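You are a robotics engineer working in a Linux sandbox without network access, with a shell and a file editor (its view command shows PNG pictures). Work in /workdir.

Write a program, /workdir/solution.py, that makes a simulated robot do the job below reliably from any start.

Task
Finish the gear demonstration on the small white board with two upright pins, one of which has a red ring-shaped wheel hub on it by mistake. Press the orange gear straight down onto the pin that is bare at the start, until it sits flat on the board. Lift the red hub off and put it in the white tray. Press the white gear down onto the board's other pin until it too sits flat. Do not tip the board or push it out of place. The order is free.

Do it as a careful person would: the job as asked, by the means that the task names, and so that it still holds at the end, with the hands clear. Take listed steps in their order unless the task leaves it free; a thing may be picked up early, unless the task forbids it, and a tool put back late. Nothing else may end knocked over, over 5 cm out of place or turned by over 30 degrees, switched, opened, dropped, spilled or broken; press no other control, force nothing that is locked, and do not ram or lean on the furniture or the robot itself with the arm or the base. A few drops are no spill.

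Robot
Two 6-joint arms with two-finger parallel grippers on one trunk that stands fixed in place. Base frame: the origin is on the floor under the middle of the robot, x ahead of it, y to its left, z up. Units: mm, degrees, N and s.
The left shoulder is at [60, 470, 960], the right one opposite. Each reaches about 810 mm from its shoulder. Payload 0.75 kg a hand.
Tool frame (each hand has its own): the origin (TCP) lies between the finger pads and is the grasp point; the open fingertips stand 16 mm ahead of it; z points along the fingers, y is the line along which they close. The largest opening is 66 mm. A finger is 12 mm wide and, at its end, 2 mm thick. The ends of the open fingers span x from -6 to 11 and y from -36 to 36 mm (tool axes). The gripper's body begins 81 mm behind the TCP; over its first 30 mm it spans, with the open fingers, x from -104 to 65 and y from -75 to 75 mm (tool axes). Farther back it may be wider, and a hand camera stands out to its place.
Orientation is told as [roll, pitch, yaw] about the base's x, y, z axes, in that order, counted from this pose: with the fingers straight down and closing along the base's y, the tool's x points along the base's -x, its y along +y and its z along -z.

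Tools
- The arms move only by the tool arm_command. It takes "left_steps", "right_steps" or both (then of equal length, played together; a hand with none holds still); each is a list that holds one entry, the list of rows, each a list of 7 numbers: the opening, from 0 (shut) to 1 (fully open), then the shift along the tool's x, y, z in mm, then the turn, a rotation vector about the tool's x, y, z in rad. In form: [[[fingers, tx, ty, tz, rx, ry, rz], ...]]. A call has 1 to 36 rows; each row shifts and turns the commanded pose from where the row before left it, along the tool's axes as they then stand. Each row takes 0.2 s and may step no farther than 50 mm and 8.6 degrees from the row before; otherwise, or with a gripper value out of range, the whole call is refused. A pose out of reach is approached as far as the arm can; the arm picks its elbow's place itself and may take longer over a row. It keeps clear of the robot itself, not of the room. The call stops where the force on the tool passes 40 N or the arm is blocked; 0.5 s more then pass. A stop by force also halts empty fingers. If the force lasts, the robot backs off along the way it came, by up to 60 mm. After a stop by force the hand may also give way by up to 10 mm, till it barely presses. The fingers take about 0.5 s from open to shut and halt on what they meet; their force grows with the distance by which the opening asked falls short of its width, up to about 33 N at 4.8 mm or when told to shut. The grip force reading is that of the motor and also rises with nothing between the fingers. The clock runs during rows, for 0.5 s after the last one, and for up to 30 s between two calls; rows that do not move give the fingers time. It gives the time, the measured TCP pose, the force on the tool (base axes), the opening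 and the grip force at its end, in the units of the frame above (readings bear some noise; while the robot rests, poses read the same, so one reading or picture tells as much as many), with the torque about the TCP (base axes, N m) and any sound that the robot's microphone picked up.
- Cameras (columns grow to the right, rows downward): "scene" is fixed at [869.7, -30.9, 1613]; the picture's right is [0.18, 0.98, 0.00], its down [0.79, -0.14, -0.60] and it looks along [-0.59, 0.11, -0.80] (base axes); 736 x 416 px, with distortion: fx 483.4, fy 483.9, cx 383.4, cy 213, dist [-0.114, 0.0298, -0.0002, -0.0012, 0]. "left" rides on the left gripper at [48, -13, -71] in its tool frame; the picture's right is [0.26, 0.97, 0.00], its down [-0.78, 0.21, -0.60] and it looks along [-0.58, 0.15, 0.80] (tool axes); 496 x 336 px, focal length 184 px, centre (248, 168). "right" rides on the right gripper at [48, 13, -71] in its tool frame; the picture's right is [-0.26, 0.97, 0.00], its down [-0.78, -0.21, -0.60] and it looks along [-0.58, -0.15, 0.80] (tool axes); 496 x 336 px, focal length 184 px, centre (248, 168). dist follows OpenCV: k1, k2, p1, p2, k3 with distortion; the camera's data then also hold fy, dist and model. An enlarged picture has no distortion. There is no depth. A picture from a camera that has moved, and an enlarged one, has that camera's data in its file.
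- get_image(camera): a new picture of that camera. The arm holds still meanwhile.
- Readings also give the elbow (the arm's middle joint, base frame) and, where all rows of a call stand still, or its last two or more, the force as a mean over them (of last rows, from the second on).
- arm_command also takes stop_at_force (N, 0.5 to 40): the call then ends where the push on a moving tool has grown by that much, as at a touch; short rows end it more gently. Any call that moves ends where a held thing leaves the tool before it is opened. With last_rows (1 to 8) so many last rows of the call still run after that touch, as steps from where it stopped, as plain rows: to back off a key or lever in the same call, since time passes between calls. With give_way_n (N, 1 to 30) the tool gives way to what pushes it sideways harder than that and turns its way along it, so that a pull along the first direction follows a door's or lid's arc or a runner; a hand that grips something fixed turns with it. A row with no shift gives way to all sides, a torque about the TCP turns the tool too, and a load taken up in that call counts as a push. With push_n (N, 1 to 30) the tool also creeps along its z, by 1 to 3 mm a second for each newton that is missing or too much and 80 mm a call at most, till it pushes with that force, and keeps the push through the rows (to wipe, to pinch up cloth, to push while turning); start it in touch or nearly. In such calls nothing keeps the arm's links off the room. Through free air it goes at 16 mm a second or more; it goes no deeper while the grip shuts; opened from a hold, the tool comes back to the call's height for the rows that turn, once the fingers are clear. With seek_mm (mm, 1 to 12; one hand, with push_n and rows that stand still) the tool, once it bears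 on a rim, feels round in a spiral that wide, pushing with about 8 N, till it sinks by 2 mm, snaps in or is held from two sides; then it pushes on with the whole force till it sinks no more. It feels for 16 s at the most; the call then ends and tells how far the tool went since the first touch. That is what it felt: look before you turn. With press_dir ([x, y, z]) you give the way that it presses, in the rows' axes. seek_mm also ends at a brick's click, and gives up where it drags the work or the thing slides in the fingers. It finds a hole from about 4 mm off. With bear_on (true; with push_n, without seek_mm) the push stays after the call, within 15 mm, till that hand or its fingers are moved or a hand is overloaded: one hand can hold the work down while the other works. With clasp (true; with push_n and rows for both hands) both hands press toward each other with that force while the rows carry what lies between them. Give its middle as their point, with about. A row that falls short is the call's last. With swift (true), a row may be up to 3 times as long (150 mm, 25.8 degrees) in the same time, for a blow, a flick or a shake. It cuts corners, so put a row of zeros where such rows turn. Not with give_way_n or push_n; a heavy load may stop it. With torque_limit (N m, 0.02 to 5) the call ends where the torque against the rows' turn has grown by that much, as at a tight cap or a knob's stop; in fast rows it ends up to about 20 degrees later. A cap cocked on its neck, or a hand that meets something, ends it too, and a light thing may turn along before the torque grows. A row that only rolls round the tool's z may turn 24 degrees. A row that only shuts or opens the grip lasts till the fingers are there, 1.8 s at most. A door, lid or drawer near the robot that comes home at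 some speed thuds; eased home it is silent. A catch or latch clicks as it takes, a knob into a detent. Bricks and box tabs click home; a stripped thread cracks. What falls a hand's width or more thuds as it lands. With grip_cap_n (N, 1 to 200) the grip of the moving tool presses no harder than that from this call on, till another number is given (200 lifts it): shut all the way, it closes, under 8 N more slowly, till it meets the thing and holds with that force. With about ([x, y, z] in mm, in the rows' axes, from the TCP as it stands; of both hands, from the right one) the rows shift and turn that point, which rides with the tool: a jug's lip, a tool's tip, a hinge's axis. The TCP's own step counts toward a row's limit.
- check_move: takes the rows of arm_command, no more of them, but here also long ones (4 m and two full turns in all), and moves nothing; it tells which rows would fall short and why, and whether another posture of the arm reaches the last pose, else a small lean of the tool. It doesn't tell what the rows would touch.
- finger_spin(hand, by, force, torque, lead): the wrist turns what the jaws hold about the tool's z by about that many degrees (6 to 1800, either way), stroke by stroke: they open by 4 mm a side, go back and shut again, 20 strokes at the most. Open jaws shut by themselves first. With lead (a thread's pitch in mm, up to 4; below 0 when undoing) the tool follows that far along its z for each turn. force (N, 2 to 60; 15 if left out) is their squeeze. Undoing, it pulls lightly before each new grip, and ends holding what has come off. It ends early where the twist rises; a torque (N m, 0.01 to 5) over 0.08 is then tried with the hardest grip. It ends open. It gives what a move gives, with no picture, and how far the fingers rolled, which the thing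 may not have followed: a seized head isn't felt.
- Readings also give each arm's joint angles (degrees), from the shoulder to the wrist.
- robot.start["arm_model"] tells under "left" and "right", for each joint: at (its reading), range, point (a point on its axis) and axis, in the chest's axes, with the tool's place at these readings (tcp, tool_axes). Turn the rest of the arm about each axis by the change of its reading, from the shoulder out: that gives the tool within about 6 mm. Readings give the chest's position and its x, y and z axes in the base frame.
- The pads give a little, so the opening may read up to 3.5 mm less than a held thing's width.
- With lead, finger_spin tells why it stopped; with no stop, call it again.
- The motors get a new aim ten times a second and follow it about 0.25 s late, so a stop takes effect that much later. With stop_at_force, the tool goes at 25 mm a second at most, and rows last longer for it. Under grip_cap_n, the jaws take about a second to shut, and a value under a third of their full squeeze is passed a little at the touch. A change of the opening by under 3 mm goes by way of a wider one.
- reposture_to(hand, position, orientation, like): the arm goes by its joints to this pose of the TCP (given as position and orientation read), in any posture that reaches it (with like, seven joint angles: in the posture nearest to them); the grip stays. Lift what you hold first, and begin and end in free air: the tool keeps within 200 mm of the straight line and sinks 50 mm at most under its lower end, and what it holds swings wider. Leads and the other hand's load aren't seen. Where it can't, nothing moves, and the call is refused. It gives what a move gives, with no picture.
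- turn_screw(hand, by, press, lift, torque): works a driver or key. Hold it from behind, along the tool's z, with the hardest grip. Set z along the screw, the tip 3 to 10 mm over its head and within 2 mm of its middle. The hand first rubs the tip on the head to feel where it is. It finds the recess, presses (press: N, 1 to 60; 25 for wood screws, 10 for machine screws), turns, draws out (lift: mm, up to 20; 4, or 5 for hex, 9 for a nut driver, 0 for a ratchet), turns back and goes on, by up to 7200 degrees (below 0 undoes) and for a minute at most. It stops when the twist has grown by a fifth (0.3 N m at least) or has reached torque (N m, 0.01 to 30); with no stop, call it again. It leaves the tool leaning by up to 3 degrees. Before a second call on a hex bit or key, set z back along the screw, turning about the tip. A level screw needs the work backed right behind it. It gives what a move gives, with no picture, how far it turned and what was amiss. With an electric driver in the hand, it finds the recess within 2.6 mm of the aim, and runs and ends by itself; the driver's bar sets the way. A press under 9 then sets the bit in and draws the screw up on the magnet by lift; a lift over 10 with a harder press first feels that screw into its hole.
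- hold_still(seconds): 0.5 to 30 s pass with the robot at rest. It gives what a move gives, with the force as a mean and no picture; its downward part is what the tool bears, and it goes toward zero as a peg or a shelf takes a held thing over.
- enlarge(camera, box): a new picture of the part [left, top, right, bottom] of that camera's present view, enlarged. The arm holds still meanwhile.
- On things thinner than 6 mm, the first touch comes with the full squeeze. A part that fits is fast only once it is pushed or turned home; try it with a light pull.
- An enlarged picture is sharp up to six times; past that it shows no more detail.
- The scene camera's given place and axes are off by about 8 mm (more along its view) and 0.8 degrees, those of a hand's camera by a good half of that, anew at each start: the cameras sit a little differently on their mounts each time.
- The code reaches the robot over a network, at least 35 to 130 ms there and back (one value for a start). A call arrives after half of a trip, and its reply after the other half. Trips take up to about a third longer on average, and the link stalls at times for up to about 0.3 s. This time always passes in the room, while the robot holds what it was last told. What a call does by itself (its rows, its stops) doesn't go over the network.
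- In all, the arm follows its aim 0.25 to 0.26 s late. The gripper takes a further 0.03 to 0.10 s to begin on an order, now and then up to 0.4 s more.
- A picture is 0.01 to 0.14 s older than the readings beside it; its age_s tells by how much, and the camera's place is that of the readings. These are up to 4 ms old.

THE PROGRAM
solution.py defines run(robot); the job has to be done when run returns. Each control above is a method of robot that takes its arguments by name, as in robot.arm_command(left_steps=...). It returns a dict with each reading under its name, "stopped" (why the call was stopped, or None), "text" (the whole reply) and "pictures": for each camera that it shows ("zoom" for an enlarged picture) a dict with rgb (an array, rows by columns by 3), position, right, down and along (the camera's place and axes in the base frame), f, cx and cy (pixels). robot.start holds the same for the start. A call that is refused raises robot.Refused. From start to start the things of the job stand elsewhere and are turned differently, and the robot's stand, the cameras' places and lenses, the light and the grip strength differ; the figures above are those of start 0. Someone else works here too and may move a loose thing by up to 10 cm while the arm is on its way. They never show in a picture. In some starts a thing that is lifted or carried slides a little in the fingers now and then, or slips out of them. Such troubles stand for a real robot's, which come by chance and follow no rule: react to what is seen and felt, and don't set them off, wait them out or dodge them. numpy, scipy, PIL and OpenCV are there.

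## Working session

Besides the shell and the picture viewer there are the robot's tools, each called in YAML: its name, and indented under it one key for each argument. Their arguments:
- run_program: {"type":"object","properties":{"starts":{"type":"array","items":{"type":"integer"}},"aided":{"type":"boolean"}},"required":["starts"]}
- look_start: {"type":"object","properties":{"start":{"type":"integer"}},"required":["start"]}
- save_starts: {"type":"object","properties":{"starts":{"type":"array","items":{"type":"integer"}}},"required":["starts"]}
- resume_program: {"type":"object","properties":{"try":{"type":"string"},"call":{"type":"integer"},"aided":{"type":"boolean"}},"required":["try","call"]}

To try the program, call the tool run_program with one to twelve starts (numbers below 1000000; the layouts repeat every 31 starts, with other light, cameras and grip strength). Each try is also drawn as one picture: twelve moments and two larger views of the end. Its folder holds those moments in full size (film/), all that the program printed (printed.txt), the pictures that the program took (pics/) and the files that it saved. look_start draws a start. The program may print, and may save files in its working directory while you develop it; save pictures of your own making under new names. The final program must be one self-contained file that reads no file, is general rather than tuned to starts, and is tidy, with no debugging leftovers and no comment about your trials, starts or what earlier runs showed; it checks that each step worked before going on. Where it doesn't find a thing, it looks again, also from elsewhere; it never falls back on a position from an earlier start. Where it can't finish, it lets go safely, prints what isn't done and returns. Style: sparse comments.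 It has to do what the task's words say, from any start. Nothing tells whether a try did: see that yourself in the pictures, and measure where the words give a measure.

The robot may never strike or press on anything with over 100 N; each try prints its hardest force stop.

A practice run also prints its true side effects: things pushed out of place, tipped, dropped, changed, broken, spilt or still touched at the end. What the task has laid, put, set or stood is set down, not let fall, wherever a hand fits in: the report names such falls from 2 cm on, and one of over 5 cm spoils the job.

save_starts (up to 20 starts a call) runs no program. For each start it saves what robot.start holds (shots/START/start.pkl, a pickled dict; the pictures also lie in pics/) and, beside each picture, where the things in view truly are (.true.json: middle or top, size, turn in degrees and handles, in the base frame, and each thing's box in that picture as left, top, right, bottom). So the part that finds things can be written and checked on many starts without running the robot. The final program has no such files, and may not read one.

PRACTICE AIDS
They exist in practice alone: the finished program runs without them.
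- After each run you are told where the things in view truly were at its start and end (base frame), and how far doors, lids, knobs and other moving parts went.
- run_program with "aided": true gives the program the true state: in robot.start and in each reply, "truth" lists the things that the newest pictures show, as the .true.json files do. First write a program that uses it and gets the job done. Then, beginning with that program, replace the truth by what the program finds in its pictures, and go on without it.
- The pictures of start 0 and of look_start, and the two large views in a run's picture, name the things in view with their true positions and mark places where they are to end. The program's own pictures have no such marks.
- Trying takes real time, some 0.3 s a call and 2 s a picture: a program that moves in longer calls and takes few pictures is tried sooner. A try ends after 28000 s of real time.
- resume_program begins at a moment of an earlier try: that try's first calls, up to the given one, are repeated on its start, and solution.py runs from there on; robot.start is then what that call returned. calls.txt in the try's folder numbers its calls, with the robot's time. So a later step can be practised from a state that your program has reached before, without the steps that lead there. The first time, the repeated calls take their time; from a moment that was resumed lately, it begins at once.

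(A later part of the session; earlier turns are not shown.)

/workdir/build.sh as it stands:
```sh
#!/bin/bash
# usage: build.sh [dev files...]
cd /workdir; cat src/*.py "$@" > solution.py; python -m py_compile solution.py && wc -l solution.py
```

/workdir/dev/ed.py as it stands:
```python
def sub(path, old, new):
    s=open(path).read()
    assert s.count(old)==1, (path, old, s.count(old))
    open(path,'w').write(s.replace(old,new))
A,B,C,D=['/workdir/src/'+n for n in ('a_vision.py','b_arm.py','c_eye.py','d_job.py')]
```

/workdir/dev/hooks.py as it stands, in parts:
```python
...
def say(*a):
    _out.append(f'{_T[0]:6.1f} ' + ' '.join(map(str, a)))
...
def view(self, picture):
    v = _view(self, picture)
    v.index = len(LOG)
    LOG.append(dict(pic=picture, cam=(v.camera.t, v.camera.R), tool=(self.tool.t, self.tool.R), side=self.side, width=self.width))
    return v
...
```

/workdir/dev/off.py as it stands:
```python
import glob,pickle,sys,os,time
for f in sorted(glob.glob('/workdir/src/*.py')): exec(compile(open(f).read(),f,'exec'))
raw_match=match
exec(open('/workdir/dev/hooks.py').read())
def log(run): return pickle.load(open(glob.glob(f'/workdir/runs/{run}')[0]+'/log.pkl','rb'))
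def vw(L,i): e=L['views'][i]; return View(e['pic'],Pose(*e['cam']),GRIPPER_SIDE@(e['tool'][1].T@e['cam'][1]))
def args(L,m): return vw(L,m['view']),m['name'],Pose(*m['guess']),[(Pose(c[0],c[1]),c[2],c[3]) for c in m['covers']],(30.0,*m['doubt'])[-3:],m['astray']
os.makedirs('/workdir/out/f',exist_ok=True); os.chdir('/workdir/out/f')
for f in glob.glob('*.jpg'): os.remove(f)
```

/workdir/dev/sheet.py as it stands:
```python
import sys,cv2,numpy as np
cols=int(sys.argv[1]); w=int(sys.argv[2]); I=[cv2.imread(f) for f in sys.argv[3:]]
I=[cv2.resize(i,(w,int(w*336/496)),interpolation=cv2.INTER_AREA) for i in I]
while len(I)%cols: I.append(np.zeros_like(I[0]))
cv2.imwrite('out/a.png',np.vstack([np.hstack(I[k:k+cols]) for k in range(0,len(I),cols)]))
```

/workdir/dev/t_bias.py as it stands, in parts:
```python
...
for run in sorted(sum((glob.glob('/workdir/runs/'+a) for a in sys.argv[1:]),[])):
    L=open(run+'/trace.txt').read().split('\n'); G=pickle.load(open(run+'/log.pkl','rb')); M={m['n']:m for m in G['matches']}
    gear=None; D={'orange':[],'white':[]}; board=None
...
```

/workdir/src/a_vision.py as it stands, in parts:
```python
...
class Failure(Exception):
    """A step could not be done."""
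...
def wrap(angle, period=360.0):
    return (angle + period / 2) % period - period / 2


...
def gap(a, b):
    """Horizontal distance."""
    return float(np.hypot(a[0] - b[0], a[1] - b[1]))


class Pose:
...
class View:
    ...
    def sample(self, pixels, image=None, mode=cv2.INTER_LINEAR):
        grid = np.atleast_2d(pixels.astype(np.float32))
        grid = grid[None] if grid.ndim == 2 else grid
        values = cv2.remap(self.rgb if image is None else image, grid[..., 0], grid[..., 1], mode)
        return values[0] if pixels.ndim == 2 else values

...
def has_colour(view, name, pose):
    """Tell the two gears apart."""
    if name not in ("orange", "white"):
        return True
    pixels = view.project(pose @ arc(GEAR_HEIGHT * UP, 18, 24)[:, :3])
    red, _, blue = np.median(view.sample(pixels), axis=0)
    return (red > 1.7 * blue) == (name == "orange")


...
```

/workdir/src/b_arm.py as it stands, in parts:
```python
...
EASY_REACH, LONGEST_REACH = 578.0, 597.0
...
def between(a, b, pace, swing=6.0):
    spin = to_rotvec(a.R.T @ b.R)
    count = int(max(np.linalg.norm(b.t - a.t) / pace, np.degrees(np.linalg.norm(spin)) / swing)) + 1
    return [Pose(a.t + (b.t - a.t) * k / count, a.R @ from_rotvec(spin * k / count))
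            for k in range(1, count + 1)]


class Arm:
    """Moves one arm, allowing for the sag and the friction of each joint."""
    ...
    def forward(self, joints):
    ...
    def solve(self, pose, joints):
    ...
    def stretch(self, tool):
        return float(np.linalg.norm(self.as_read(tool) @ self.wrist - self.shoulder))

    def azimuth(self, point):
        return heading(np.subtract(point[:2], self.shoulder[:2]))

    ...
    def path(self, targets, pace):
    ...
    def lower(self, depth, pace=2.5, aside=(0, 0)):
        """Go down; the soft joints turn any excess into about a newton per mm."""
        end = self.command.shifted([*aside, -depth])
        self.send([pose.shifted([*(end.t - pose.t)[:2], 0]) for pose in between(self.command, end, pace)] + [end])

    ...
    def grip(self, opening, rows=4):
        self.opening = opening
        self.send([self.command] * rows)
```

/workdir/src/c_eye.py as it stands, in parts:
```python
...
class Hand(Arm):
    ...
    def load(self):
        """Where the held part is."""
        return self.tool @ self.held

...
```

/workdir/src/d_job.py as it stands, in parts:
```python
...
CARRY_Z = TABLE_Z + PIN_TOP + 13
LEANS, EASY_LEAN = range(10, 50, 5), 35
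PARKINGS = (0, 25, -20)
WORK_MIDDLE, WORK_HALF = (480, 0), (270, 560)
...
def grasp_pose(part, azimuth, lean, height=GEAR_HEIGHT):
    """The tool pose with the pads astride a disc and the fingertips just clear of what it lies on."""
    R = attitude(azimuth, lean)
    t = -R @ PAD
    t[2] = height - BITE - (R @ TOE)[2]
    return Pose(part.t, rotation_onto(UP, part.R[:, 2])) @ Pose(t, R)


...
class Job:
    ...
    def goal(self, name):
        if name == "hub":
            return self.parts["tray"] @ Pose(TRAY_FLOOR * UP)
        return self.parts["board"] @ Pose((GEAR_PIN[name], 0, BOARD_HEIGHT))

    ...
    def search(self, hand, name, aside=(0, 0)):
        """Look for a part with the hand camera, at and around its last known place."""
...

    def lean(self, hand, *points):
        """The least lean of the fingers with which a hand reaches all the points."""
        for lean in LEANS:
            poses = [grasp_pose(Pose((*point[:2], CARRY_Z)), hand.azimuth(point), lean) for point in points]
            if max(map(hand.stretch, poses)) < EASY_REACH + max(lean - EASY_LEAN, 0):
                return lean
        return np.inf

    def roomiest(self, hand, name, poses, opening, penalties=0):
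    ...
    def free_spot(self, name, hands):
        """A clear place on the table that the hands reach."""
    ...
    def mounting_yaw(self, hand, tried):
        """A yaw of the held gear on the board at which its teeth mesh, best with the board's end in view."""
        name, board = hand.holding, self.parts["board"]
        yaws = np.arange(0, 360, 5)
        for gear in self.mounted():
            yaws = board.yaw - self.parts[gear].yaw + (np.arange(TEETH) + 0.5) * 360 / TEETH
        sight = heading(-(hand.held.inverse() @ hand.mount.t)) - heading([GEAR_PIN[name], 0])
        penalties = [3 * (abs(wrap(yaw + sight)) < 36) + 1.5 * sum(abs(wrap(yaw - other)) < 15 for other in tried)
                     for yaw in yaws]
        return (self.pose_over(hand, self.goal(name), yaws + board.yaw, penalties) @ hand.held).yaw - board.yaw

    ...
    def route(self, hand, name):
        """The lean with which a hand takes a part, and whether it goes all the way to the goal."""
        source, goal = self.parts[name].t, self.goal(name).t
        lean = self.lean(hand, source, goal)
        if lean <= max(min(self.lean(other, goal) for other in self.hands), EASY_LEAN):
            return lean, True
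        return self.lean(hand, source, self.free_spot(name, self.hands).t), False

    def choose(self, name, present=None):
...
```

```bash
cd /workdir && ls runs/019_start102; sed -i "s#    L=open(run+'/trace.txt')#    if not glob.glob(run+'/trace.txt'): continue\n    L=open(run+'/trace.txt')#" dev/rep.py dev/t_bias.py; python dev/rep.py '019*'; python dev/t_bias.py '019*'; awk '$1>66 && $1<87' runs/019_start104/trace.txt | cut -c1-190
```

```text
fit001.jpg
fit002.jpg
fit003.jpg
fit004.jpg
fit005.jpg
fit006.jpg
fit007.jpg
fit008.jpg
fit009.jpg
fit010.jpg
fit011.jpg
fit012.jpg
fit013.jpg
fit014.jpg
fit015.jpg
fit016.jpg
fit017.jpg
fit018.jpg
fit019.jpg
fit020.jpg
fit021.jpg
fit022.jpg
fit023.jpg
fit024.jpg
fit025.jpg
fit026.jpg
fit027.jpg
fit028.jpg
fit029.jpg
fit030.jpg
fit031.jpg
fit032.jpg
fit033.jpg
fit034.jpg
fit035.jpg
fit036.jpg
fit037.jpg
fit038.jpg
fit039.jpg
fit040.jpg
fit041.jpg
fit042.jpg
fit043.jpg
fit044.jpg
fit045.jpg
fit046.jpg
fit047.jpg
fit048.jpg
fit049.jpg
fit050.jpg
fit051.jpg
fit052.jpg
fit053.jpg
fit054.jpg
fit055.jpg
fit056.jpg
fit057.jpg
fit058.jpg
fit059.jpg
fit060.jpg
fit061.jpg
fit062.jpg
fit063.jpg
fit064.jpg
fit065.jpg
fit066.jpg
fit067.jpg
fit068.jpg
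fit069.jpg
fit070.jpg
pics
printed.txt
solution.py
== 019_start104  172.7  pics 49
   (482,70,0,0)@0.0 [L orange 30] MOUN(481,69,0,0)@53.1 MOUNT@26.7:6looks [L hub 20] [R hub 10] PICK@94.2:1looks [L white 20] MOUNT@139.1:4looks
   low #47b0.75 cpu 22
== 019_start109  157.9  pics 41
   (439,70,0,0)@0.0 [L orange 20] MOUN(438,70,0,0)@46.3 MOUNT@26.5:5looks [L hub 10] PICK(438,69,-1,0)@77.3 [R hub 10] PICK@98.7:1looks [L white 10] MOUNT@137.5:2looks
   low  cpu 14
019_start104 orange n6 [-0.01  0.11  0.12] sd [0.41 0.38 0.43] white n4 [ 0.39 -0.31 -0.01] sd [0.24 0.17 0.09]
019_start109 orange n5 [0.08 0.26 0.03] sd [0.26 0.14 0.24] white n2 [-0.8  -0.64 -0.32] sd [0.36 0.58 0.5 ]
orange [0.04 0.19 0.08] [0.04 0.07 0.04]
white [-0.21 -0.47 -0.17] [0.59 0.16 0.15]
  66.7      l n11 tool [513.7  77.5 944.3] cmd-read [ 1.2 -3.4 13.3] F [-9.5  8.1 -0.1] w 66.0 settle err [ 0.15  0.89 -1.42] [ 0.1 -0.3 -0. ]
  66.7   #21 hub q 0.79 s 0.13 [514.54  76.24 909.23] yaw 2.1 tilt 0.68 d [-0.2  0.5  1.2] 0.6s
  69.0      l n4 tool [513.5  77.4 934.6] cmd-read [ 1.4 -3.3 10.1] F [ 4.8 -3.1  5.8] w 66.0
  70.2      l n3 tool [513.3  77.2 930.8] cmd-read [ 1.6 -3.1 11.1] F [ 4.9 -3.1  6.1] w 66.0
  70.2        TRUE gear (451.0, 69.0, 912.0, 176.0, 0)
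  70.2        TRUE wheel hub (509.0, 65.0, 913.0, 0.0, 0)
  72.0      l n5 tool [513.   76.8 930.3] cmd-read [ 1.9 -2.7 11.6] F [-1.4  0.9  5.8] w 50.2
  72.0        TRUE wheel hub (509.0, 65.0, 948.0, 0.0, 0)
  73.7      l n5 tool [512.5  76.8 964.6] cmd-read [ 2.2 -1.6 42.9] F [ 2.  -2.5 -7.3] w 50.2 move err [-0.5  0.   2.8] [-0.3 -0.1 -0.3]
  73.7   #22 hub q 0.88 s 0.13 [513.92  75.19 942.7 ] yaw 2.3 tilt 0.31 d [0.5 0.5 0.3] 0.1s
  73.7 SET_DOWN left [394.5  -35.39 900.  ] yaw 0.0 tilt 0.00
  73.7        TRUE wheel hub (387.0, -45.0, 942.0, -21.0, 1)
  76.7      l n10 tool [393.3 -33.6 959.5] cmd-read [ 1.6 -3.7 18.1] F [-17.8  25.   -5.4] w 50.2 move err [ 0.17  0.32 -2.05] [0.1 0.3 0.1]
  76.7   #23 hub q 0.97 s 0.11 [394.   -35.69 937.28] yaw -19.8 tilt 0.47 d [-0.1  0.   0. ] 0.1s
  76.7        TRUE wheel hub (386.0, -45.0, 909.0, -22.0, 2)
  79.0      l n7 tool [393.  -33.3 926.5] cmd-read [ 2.  -3.4 24.9] F [ 11.3 -14.7   4.1] w 50.2 move err [-0.18  0.63 -2.02] [-0.2 -0.1  0.1]
  79.0        TRUE wheel hub (386.0, -46.0, 906.0, -22.0, 2)
  80.2      l n3 tool [393.3 -33.6 923.7] cmd-read [ 1.7 -3.1 22.7] F [ 11.2 -15.9   5.5] w 50.2
  80.2        TRUE wheel hub (386.0, -46.0, 906.0, -23.0, 1)
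  81.5      l n3 tool [393.6 -33.9 923.2] cmd-read [ 1.4 -2.8 20.2] F [ 11.6 -15.1   6.9] w 50.2
  81.5 RELEASE left
  81.5        TRUE wheel hub (386.0, -47.0, 906.0, -23.0, 1)
  82.3      l n1 tool [393.8 -34.1 923.2] cmd-read [ 4.1 -2.4 28.2] F [ 12.6 -18.2   3.3] w 50.2
  82.3        TRUE wheel hub (387.0, -46.0, 905.0, -23.0, 0)
  84.1      l n4 tool [394.4 -33.6 923.1] cmd-read [ 3.5 -2.9 28.3] F [ 11.4 -16.3   2.4] w 59.3
  85.7      l n5 tool [394.5 -32.7 947. ] cmd-read [ 4.2 -2.5 43.1] F [-1.1  0.9 -8.8] w 59.3 move err [0.1 0.9 1.9] [-0.2 -0.2 -0.2]
```

```bash
cd /workdir && cat runs/019_start102/printed.txt | tail; python dev/sheet.py 7 270 runs/019_start102/fit0{0[89],[1-6][0-9],70}.jpg
```

```text
(no output)
```

View /workdir/out/a.png

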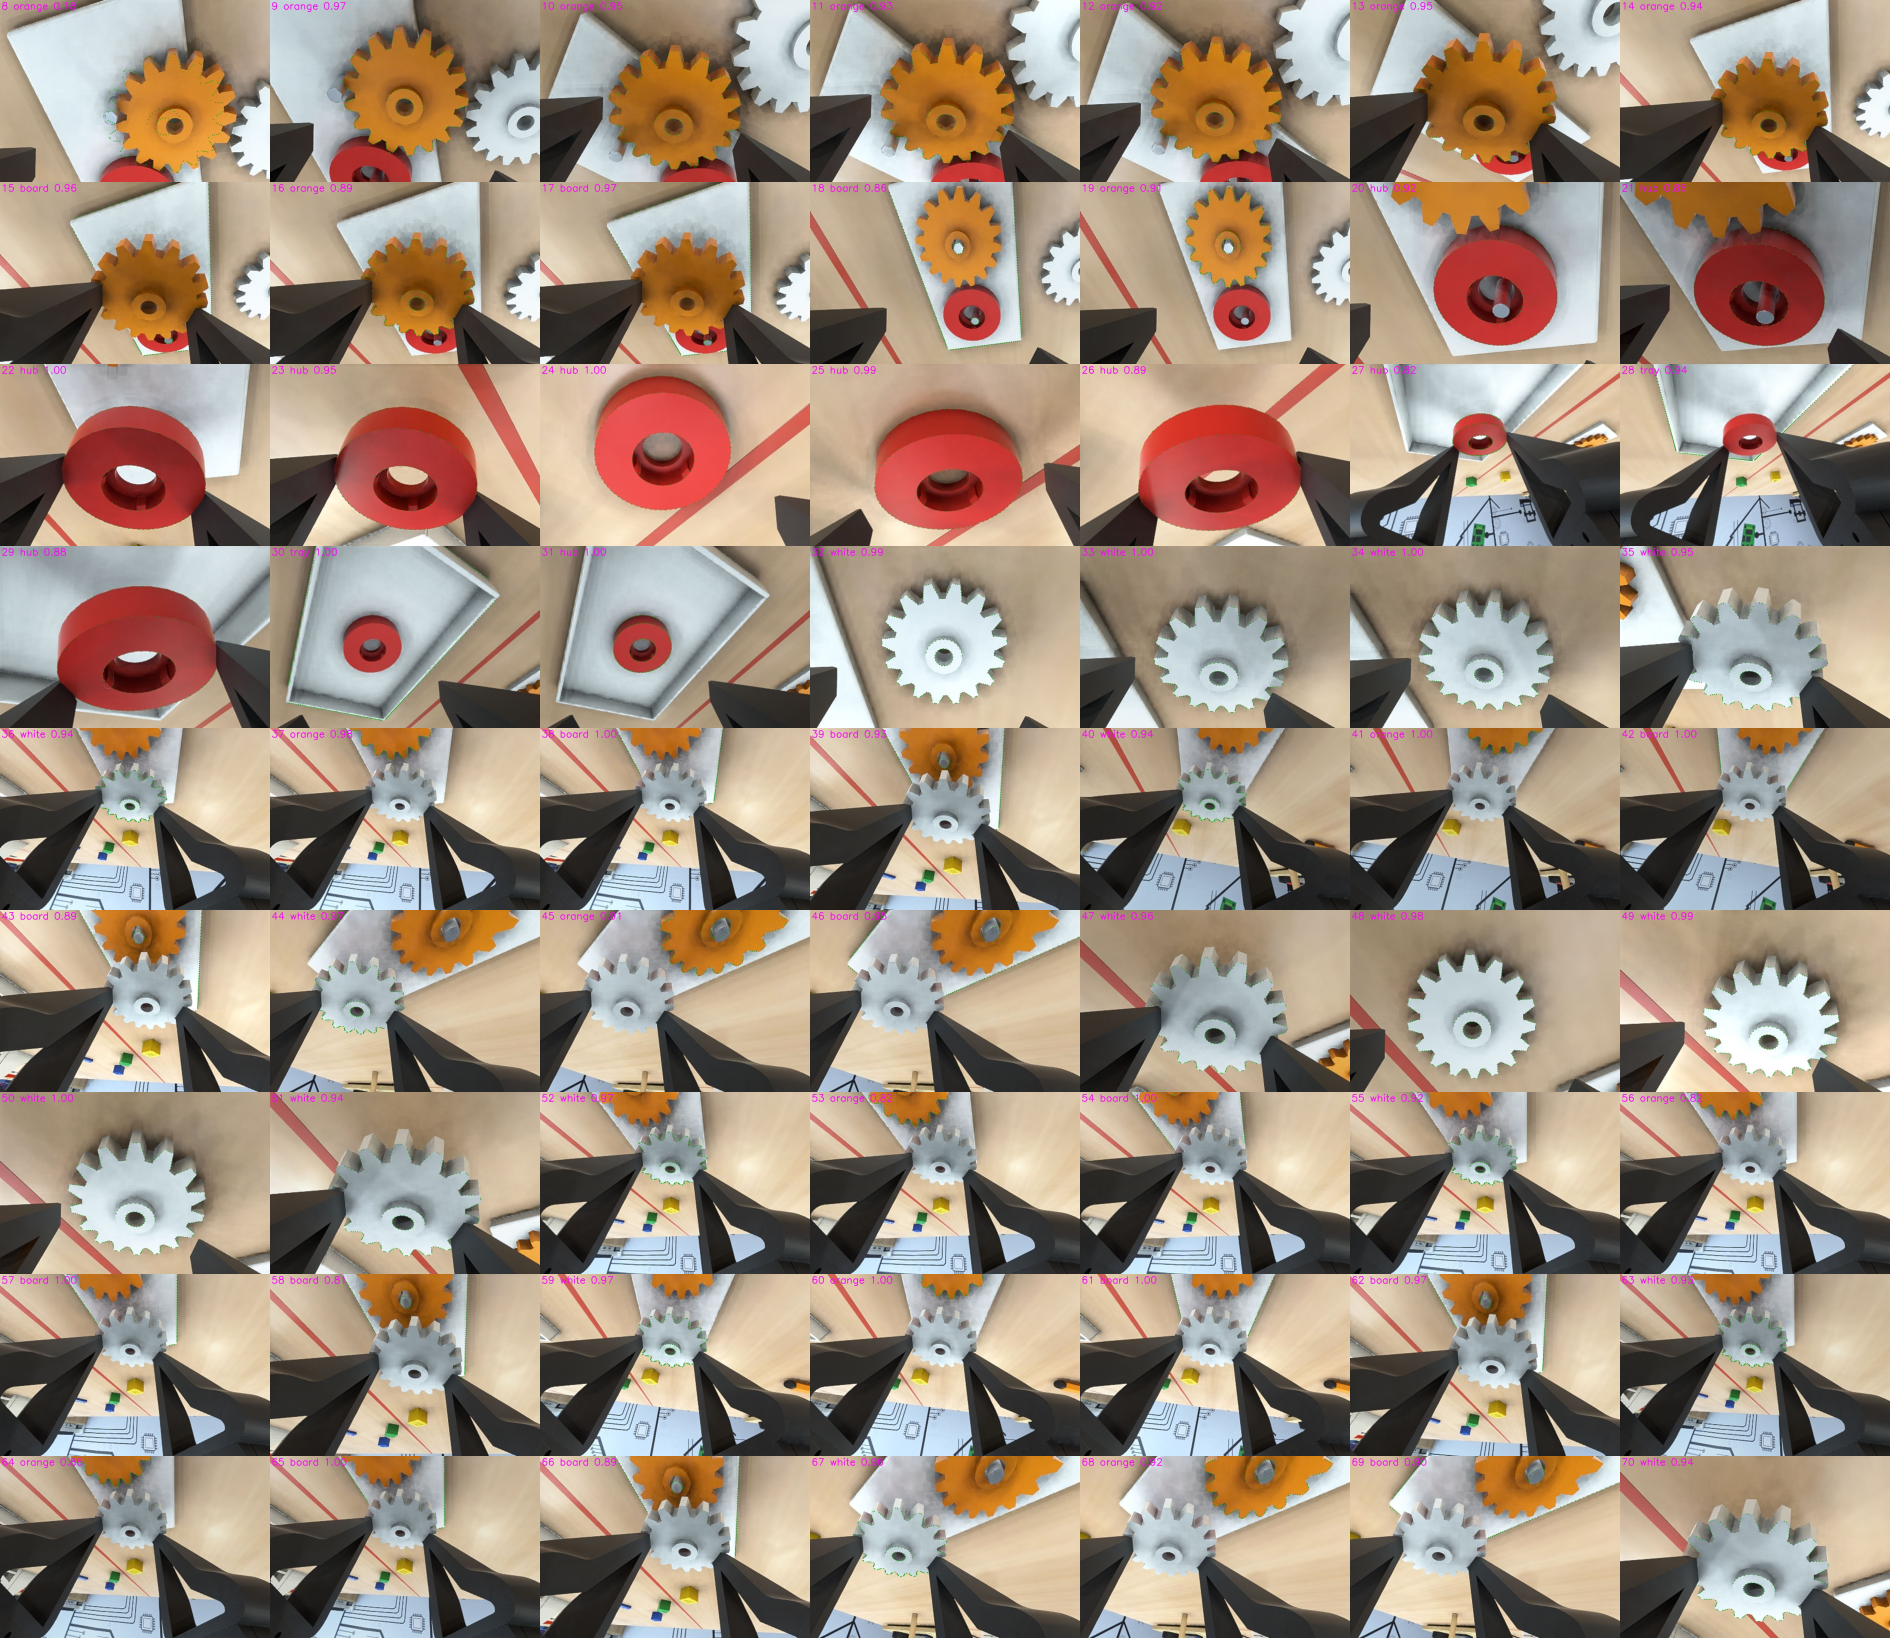

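```bash
cd /workdir && cat > dev/t_lean.py <<'EOF'
exec(open('/workdir/dev/off.py').read())
import json
class R: pass
G=log('018_start102'); M={m['n']:m for m in G['matches']}
for n,m in M.items():
    if m['name']=='orange' and n>30:
        A=args(G,m); f=raw_match(*A); print(n,round(f.quality,2),round(f.spread,2),has_colour(A[0],'orange',f.pose))
for s in range(31):
    r=R(); r.start=pickle.load(open(f'/workdir/shots/{s}/start.pkl','rb')); h=Hand(r,'left')
    T={x['name']:x for x in json.load(open(f'/workdir/shots/{s}/pics/000_scene.true.json'))['things']}
    p=np.array(T['gear board']['centre'][:2])+[28,0]; rad=h.azimuth(p)
    def lean(aside,lim=EASY_REACH):
        for l in LEANS:
            if h.stretch(grasp_pose(Pose((*p,CARRY_Z)),rad-aside,l))<lim+max(l-EASY_LEAN,0): return l
    print(s,p,round(rad),'need',round(68.5+rad),[lean(a) for a in(0,20,30,38)],lean(max(68.5+rad,0),588))
EOF
python dev/t_lean.py
```

```text
35 1.0 0.32 False
39 0.92 0.18 True
48 0.67 0.36 True
53 0.93 0.28 True
56 0.86 0.26 True
0 [591. 170.] -29 need 39 [20, 20, 25, 25] 25
1 [543.  70.] -40 need 29 [25, 25, 30, 30] 25
2 [523. 120.] -37 need 31 [15, 15, 15, 15] 10
3 [508. 105.] -39 need 29 [15, 15, 15, 15] 10
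4 [589. 120.] -33 need 35 [25, 30, 30, 35] 30
5 [555. 170.] -31 need 37 [15, 15, 15, 15] 10
6 [588. 170.] -30 need 39 [20, 20, 25, 25] 20
7 [508.  67.] -42 need 27 [20, 20, 20, 25] 20
8 [558. 133.] -34 need 34 [20, 20, 20, 25] 20
9 [574. 170.] -30 need 38 [15, 20, 20, 20] 15
10 [599. 170.] -29 need 39 [25, 25, 25, 30] 25
11 [510.  70.] -42 need 27 [20, 20, 20, 25] 20
12 [375. 170.] -44 need 25 [10, 10, 10, 10] 10
13 [600. 170.] -29 need 39 [25, 25, 25, 30] 25
14 [571. 170.] -30 need 38 [15, 15, 20, 20] 15
15 [558. 162.] -32 need 37 [15, 15, 15, 20] 15
16 [467.  70.] -45 need 24 [10, 10, 10, 15] 10
17 [450. 120.] -42 need 27 [10, 10, 10, 10] 10
18 [599. 170.] -29 need 39 [25, 25, 25, 30] 25
19 [523.  70.] -41 need 28 [20, 25, 25, 25] 20
20 [450.  70.] -46 need 23 [10, 10, 10, 10] 10
21 [508. 135.] -37 need 32 [10, 10, 10, 10] 10
22 [558. -72.] -47 need 21 [None, None, None, None] None
23 [447. 120.] -42 need 26 [10, 10, 10, 10] 10
24 [558.  80.] -38 need 30 [25, 30, 30, 35] 30
25 [513. 120.] -38 need 31 [10, 10, 15, 15] 10
26 [457. 170.] -37 need 31 [10, 10, 10, 10] 10
27 [477. 170.] -36 need 33 [10, 10, 10, 10] 10
28 [433.  70.] -47 need 22 [10, 10, 10, 10] 10
29 [553. 120.] -35 need 33 [20, 20, 20, 25] 20
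30 [592. 170.] -29 need 39 [20, 20, 25, 25] 25
```

```bash
cd /workdir && python - <<'EOF'
exec(open('/workdir/dev/ed.py').read())
sub(A,'''    red, _, blue = np.median(view.sample(pixels), axis=0)
    return (red > 1.7 * blue) == (name == "orange")''','''    red, _, blue = view.sample(pixels)[view.sample(pixels, view.room) > 1].T
    return 2 * ((red > 1.7 * blue) == (name == "orange")).sum() > len(red)''')
sub(D,'''    def lean(self, hand, *points):
        """The least lean of the fingers with which a hand reaches all the points."""
        for lean in LEANS:
            poses = [grasp_pose(Pose((*point[:2], CARRY_Z)), hand.azimuth(point), lean) for point in points]
            if max(map(hand.stretch, poses)) < EASY_REACH + max(lean - EASY_LEAN, 0):
                return lean
        return np.inf
''','''    def lean(self, hand, point, aside=0):
        """The least lean of the fingers with which a hand, turned aside, reaches a point."""
        for lean in LEANS:
            pose = grasp_pose(Pose((*point[:2], CARRY_Z)), hand.azimuth(point) + aside, lean)
            if hand.stretch(pose) < EASY_REACH + max(lean - EASY_LEAN, 0):
                return lean
        return np.inf
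''')
sub(D,'''        source, goal = self.parts[name].t, self.goal(name).t
        lean = self.lean(hand, source, goal)
        if lean <= max(min(self.lean(other, goal) for other in self.hands), EASY_LEAN):
            return lean, True
        return self.lean(hand, source, self.free_spot(name, self.hands).t), False
''','''        aside = SIDE_VIEW * (name == "white")
        there = {other: self.lean(other, self.goal(name).t, aside) for other in self.hands}
        here = self.lean(hand, self.parts[name].t)
        if max(here, there[hand]) <= max(min(there.values()), EASY_LEAN):
            return max(here, there[hand]), True
        return max(here, self.lean(hand, self.free_spot(name, self.hands).t)), False
''')
sub(D,"(abs(wrap(yaw + sight)) < 36)","(abs(wrap(yaw + sight)) < SIDE_VIEW)")
sub(D,"PARKINGS = ","SIDE_VIEW = 36  # seen more nearly along the board, a held gear hides the board's end\nPARKINGS = ")
EOF
cat > dev/drops.py <<'EOF'

# ---- practice only: open my own fingers part-way through a carry
_rng = None
_left = {'orange': 1, 'hub': 1, 'white': 2}
_follow2 = Arm.follow
def follow2(self, path, free=True):
    global _rng
    if _rng is None: _rng = np.random.default_rng(int(abs(self.robot.start['left_wrist_force'][0] * 1000 + self.robot.start['right_position'][0] * 77)))
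    name = getattr(self, 'holding', None)
    if name and _left[name] and self.width > 30 and gap(self.read.t, self.forward(path[-1])[0].t) > 30 and _rng.random() < 0.85:
        _left[name] -= 1
        end = self.forward(path[-1])[0]
        away = _rng.uniform(3, 75)
        mid = between(end, self.read, 1.0)[:int(away)][-1]
        _follow2(self, [j for j in path if gap(self.forward(j)[0].t, end.t) > away] + [self.solve(mid, path[-1])] * 2, free)
        self.grip(62, 3); self.grip(0, 5)
        say('!! DROP', name, int(away))
        raise Failure('dropped')
    _follow2(self, path, free)
Arm.follow = follow2
EOF
sed -i 's/if .!!. in l\]\[:6\]/if "!!" in l and "TEXT" not in l][:0]/' dev/hooks.py; tail -3 dev/hooks.py; ./build.sh dev/hooks.py dev/drops.py
```

```text
    finally:
        save_log()
        print(*[l for l in _out if "!!" in l and "TEXT" not in l][:0], sep='\n')
1389 solution.py
```

run_program:
  starts: [111,112,113]
  aided: true

```text
start 111: the program ran to its end; ended at 215 s after 141 calls; force stops 0; side effects: none; picture: runs/020_start111/film.png
truly, at the start (base frame, mm): bored gear middle [476.0, 70.0, 904.0], turned 109.0 degrees; first gear pin top [541.0, 170.0, 908.0], turned -90.0 degrees; wheel hub middle [599.0, 166.0, 913.0], turned 0.0 degrees; white sorting tray top [561.0, -70.0, 903.0], turned 0.0 degrees; bored gear middle [561.0, 333.0, 904.0], turned 1.0 degrees; second gear pin top [599.0, 170.0, 908.0], turned -90.0 degrees; gear board middle [571.0, 170.0, 913.0], turned 0.0 degrees; sorting tray middle [561.0, -70.0, 911.0], turned 0.0 degrees; second island drawer middle [436.0, 351.0, 784.0], slid to 0.0 (shut 0.0, open 312.0); glue stick middle [590.0, 450.0, 948.0], turned 0.0 degrees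; third island drawer middle [436.0, -233.0, 784.0], slid to 0.0 (shut 0.0, open 312.0); hex driver middle [690.0, 470.0, 910.0], turned 80.0 degrees; second pull-out board middle [478.0, 351.0, 681.0], slid to 0.0 (shut 0.0, open 300.0); printed cube middle [741.0, 120.0, 914.0], turned 25.0 degrees
truly, at the end (base frame, mm): bored gear middle [539.0, 165.0, 912.0], turned 147.0 degrees; first gear pin top [539.0, 166.0, 908.0], turned -90.0 degrees; wheel hub middle [558.0, -70.0, 908.0], turned -33.0 degrees; white sorting tray top [561.0, -70.0, 903.0], turned 0.0 degrees; bored gear middle [597.0, 166.0, 912.0], turned -16.0 degrees; second gear pin top [597.0, 165.0, 908.0], turned -90.0 degrees; glue stick middle [590.0, 450.0, 948.0], turned 0.0 degrees; white printer model dial middle [615.0, -475.0, 940.0], turned to -0.0 degrees (shut 0.0, open 60.0); third island drawer middle [436.0, -233.0, 784.0], slid to 0.0 (shut 0.0, open 312.0); gear board middle [569.0, 165.0, 913.0], turned 0.0 degrees; hex driver middle [690.0, 470.0, 910.0], turned 80.0 degrees; white printer bed carriage middle [673.0, -625.0, 1021.0], slid to -0.0 (shut -50.0, open 30.0); white printer build plate middle [673.0, -625.0, 1057.0], turned -90.0 degrees
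truly, parts that move: second island drawer slides from 0 (shut) to 312 (open) mm: 0 at the start, 0 to 0 on the way, 0 at the end; third island drawer slides from 0 (shut) to 312 (open) mm: 0 at the start, 0 to 0 on the way, 0 at the end; second pull-out board slides from 0 (shut) to 300 (open) mm: 0 at the start, 0 to 0 on the way, 0 at the end; white printer model dial turns from 0 (shut) to 60 (open) degrees: -0 at the start, -0 to -0 on the way, -0 at the end; wheel hub rib slides from 0 (shut) to 2 (open) mm: -0 at the start, -0 to -0 on the way, -0 at the end; third pull-out board slides from 0 (shut) to 300 (open) mm: 0 at the start, 0 to 0 on the way, 0 at the end; white printer bed carriage slides from -50 (shut) to 30 (open) mm: -0 at the start, -0 to -0 on the way, -0 at the end
Done: both gears sit on their pins, the hub is in the tray.

start 112: the program ran to its end; ended at 302 s after 184 calls; force stops 0; side effects: none; picture: runs/020_start112/film.png
truly, at the start (base frame, mm): bored gear middle [465.0, -18.0, 904.0], turned -80.0 degrees; first gear pin top [465.0, 70.0, 908.0], turned -90.0 degrees; wheel hub middle [523.0, 66.0, 913.0], turned 0.0 degrees; white sorting tray top [485.0, -170.0, 903.0], turned 0.0 degrees; bored gear middle [465.0, 159.0, 904.0], turned 82.0 degrees; second gear pin top [523.0, 70.0, 908.0], turned -90.0 degrees; sorting tray middle [485.0, -170.0, 911.0], turned 0.0 degrees; gear board middle [495.0, 70.0, 913.0], turned 0.0 degrees; second island drawer middle [536.0, 251.0, 784.0], slid to 0.0 (shut 0.0, open 312.0); printed cube middle [665.0, 20.0, 914.0], turned 25.0 degrees; glue stick middle [690.0, 350.0, 948.0], turned 0.0 degrees
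truly, at the end (base frame, mm): bored gear middle [463.0, 69.0, 912.0], turned -86.0 degrees; first gear pin top [464.0, 68.0, 908.0], turned -91.0 degrees; wheel hub middle [487.0, -169.0, 908.0], turned -24.0 degrees; white sorting tray top [485.0, -170.0, 903.0], turned 0.0 degrees; bored gear middle [522.0, 66.0, 912.0], turned 80.0 degrees; second gear pin top [522.0, 67.0, 908.0], turned -91.0 degrees; sorting tray middle [485.0, -170.0, 911.0], turned 0.0 degrees; third island drawer middle [536.0, -333.0, 784.0], slid to 0.0 (shut 0.0, open 312.0); second island drawer middle [536.0, 251.0, 784.0], slid to 0.0 (shut 0.0, open 312.0); gear board middle [494.0, 68.0, 913.0], turned -1.0 degrees
truly, parts that move: second island drawer slides from 0 (shut) to 312 (open) mm: 0 at the start, 0 to 0 on the way, 0 at the end; third island drawer slides from 0 (shut) to 312 (open) mm: 0 at the start, 0 to 0 on the way, 0 at the end; second pull-out board slides from 0 (shut) to 300 (open) mm: 0 at the start, 0 to 0 on the way, 0 at the end; wheel hub rib slides from 0 (shut) to 2 (open) mm: -0 at the start, -0 to -0 on the way, -0 at the end; third pull-out board slides from 0 (shut) to 300 (open) mm: 0 at the start, 0 to 0 on the way, 0 at the end
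Done: both gears sit on their pins, the hub is in the tray.

start 113: the program ran to its end; ended at 440 s after 233 calls; force stops 0; side effects: none; picture: runs/020_start113/film.png
truly, at the start (base frame, mm): bored gear middle [409.0, -43.0, 904.0], turned -103.0 degrees; first gear pin top [392.0, 70.0, 908.0], turned -90.0 degrees; wheel hub middle [450.0, 66.0, 913.0], turned 0.0 degrees; white sorting tray top [412.0, -170.0, 903.0], turned 0.0 degrees; bored gear middle [405.0, 216.0, 904.0], turned 152.0 degrees; second gear pin top [450.0, 70.0, 908.0], turned -90.0 degrees; gear board middle [422.0, 70.0, 913.0], turned 0.0 degrees; sorting tray middle [412.0, -170.0, 911.0], turned 0.0 degrees; printed cube middle [592.0, 20.0, 914.0], turned 25.0 degrees; second island drawer middle [486.0, 251.0, 784.0], slid to 0.0 (shut 0.0, open 312.0); printed cube middle [662.0, -70.0, 914.0], turned 50.0 degrees; third island drawer middle [486.0, -333.0, 784.0], slid to 0.0 (shut 0.0, open 312.0)
truly, at the end (base frame, mm): bored gear middle [384.0, 67.0, 912.0], turned -59.0 degrees; first gear pin top [385.0, 66.0, 908.0], turned -89.0 degrees; wheel hub middle [415.0, -141.0, 908.0], turned 11.0 degrees; white sorting tray top [412.0, -170.0, 903.0], turned 0.0 degrees; bored gear middle [443.0, 67.0, 912.0], turned 125.0 degrees; second gear pin top [443.0, 68.0, 908.0], turned -89.0 degrees; sorting tray middle [412.0, -170.0, 911.0], turned 0.0 degrees; glue stick middle [640.0, 350.0, 948.0], turned 0.0 degrees; third island drawer middle [486.0, -333.0, 784.0], slid to 0.0 (shut 0.0, open 312.0); second island drawer middle [486.0, 251.0, 784.0], slid to 0.0 (shut 0.0, open 312.0); gear board middle [415.0, 67.0, 913.0], turned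 1.0 degrees; white printer model dial middle [665.0, -575.0, 940.0], turned to -0.0 degrees (shut 0.0, open 60.0); memory stick middle [682.0, -230.0, 905.0], turned 30.0 degrees
truly, parts that move: second island drawer slides from 0 (shut) to 312 (open) mm: 0 at the start, 0 to 0 on the way, 0 at the end; third island drawer slides from 0 (shut) to 312 (open) mm: 0 at the start, 0 to 0 on the way, 0 at the end; second pull-out board slides from 0 (shut) to 300 (open) mm: 0 at the start, 0 to 0 on the way, 0 at the end; wheel hub rib slides from 0 (shut) to 2 (open) mm: -0 at the start, -0 to -0 on the way, -0 at the end; third pull-out board slides from 0 (shut) to 300 (open) mm: 0 at the start, 0 to 0 on the way, 0 at the end; white printer model dial turns from 0 (shut) to 60 (open) degrees: -0 at the start, -0 to -0 on the way, -0 at the end
Done: both gears sit on their pins, the hub is in the tray.
```

```bash
cd /workdir && cat > dev/ev.py <<'EOF'
import sys,glob,re
for run in sorted(glob.glob('/workdir/runs/'+sys.argv[1])):
    if not glob.glob(run+'/trace.txt'): continue
    print('==',run[14:]); L=open(run+'/trace.txt').read().split('\n'); out=[]; last=''
    for i,l in enumerate(L):
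        t=l.split()[0] if l.strip() else ''
        if '!! DROP' in l or ('!! FAIL' in l and 'dropped' not in l): out.append('\n  '+' '.join(l.split())[:90])
        elif 'TRUE gear board' in l: out.append('B'+l.split('board')[1].replace('.0','').replace(' ','').replace('913,',''))
        elif ' spot ' in l and float(t)>8: out.append(f'spot-{l.split()[2]}-{l.split()[3]}')
        elif re.search(r' (PICK|MOUNT|SET_DOWN|OVERVIEW|THREAD)',l): out.append(l.split()[1].lower()+'@'+t)
        elif 'in_place' in l: out.append('inplace-'+l.split()[3])
        else:
            m=re.search(r'#(\d+) (\w+) q ([\d.]+).*tilt ([\d.]+).* ([\d.]+)s$',l)
            if m and (float(m[3])<0.72 or float(m[4])>6 or float(m[5])>4): out.append(f'#{m[1]}{m[2][0]}{m[3]}/t{float(m[4]):.0f}/{float(m[5]):.0f}s')
    print(' '.join(out))
EOF
python dev/ev.py '020*'
```

```text
== 020_start111
B(571,170,0,0) overview@4.5 pick@15.1 mount@24.9 thread@24.9 
  30.4 !! DROP orange 50 pick@34.3 mount@44.7 thread@44.7 B(571,169,0,0) B(569,166,0,0) inplace-True pick@68.8 B(570,166,0,0) set_down@81.5 
  87.4 !! DROP hub 26 pick@91.3 set_down@101.1 pick@119.6 set_down@134.2 inplace-True pick@151.2 mount@164.3 thread@164.3 
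  171.2 !! DROP white 32 pick@175.7 mount@188.0 thread@188.0 B(569,166,0,0) B(569,165,0,0) inplace-True
== 020_start112
B(495,70,0,0) overview@4.5 #1b0.64/t0/10s spot-board-True pick@25.5 mount@35.5 thread@35.5 
  40.9 !! DROP orange 33 pick@44.9 mount@57.0 thread@57.0 B(495,69,0,0) B(494,70,0,0) inplace-True pick@110.5 B(494,69,-1,0) B(494,68,-1,0) set_down@119.2 
  125.3 !! DROP hub 26 #38h0.08/t3/1s spot-hub-False overview@142.6 spot-hub-True pick@155.9 set_down@165.1 pick@185.8 set_down@197.4 inplace-True pick@218.7 mount@228.1 thread@228.1 
  233.4 !! DROP white 21 pick@237.5 mount@251.8 thread@251.8 
  257.7 !! DROP white 22 pick@262.8 mount@275.8 thread@275.8 inplace-True
== 020_start113
B(422,70,0,0) overview@5.2 pick@17.0 mount@26.4 thread@26.4 
  31.7 !! DROP orange 40 #6o0.29/t8/6s spot-orange-True #7o0.92/t18/6s pick@49.5 mount@67.8 thread@67.8 #12b0.35/t2/2s thread@74.6 #15b0.64/t2/3s #16b0.37/t2/3s spot-board-True #17b0.67/t2/3s spot-board-False overview@89.3 spot-board-True thread@98.0 #20b0.54/t2/3s #21b0.43/t2/3s spot-board-True spot-board-False overview@113.5 spot-board-True #23b0.68/t0/3s thread@121.0 #26o0.71/t1/2s #27b0.46/t0/3s #28b0.42/t1/3s spot-board-True #29b0.57/t1/3s spot-board-True #30b0.39/t2/3s overview@151.4 spot-board-True thread@159.2 #33b0.91/t14/3s #34o0.70/t0/2s B(421,70,0,0) B(421,69,0,0) #42b0.72/t2/4s inplace-False inplace-False pick@210.8 B(420,69,0,0) mount@229.2 thread@229.2 #52o0.69/t0/2s #54o0.71/t0/2s B(419,69,0,0) inplace-False inplace-False pick@259.0 B(418,67,1,0) B(417,67,1,0) mount@271.5 thread@271.5 #65o0.69/t0/2s B(418,67,1,0) #71o0.69/t0/2s B(416,67,1,0) inplace-False inplace-True pick@331.6 
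  347.2 !! DROP hub 42 #83h0.28/t2/1s spot-hub-True inplace-True pick@360.9 mount@370.8 thread@370.8 
  376.4 !! DROP white 72 pick@380.4 mount@393.2 thread@393.2 
  400.8 !! DROP white 43 #94w0.73/t13/2s pick@404.9 #95w0.88/t14/0s #96w0.81/t14/0s #97w0.87/t11/0s mount@418.9 thread@418.9 B(415,67,1,0) inplace-True
```

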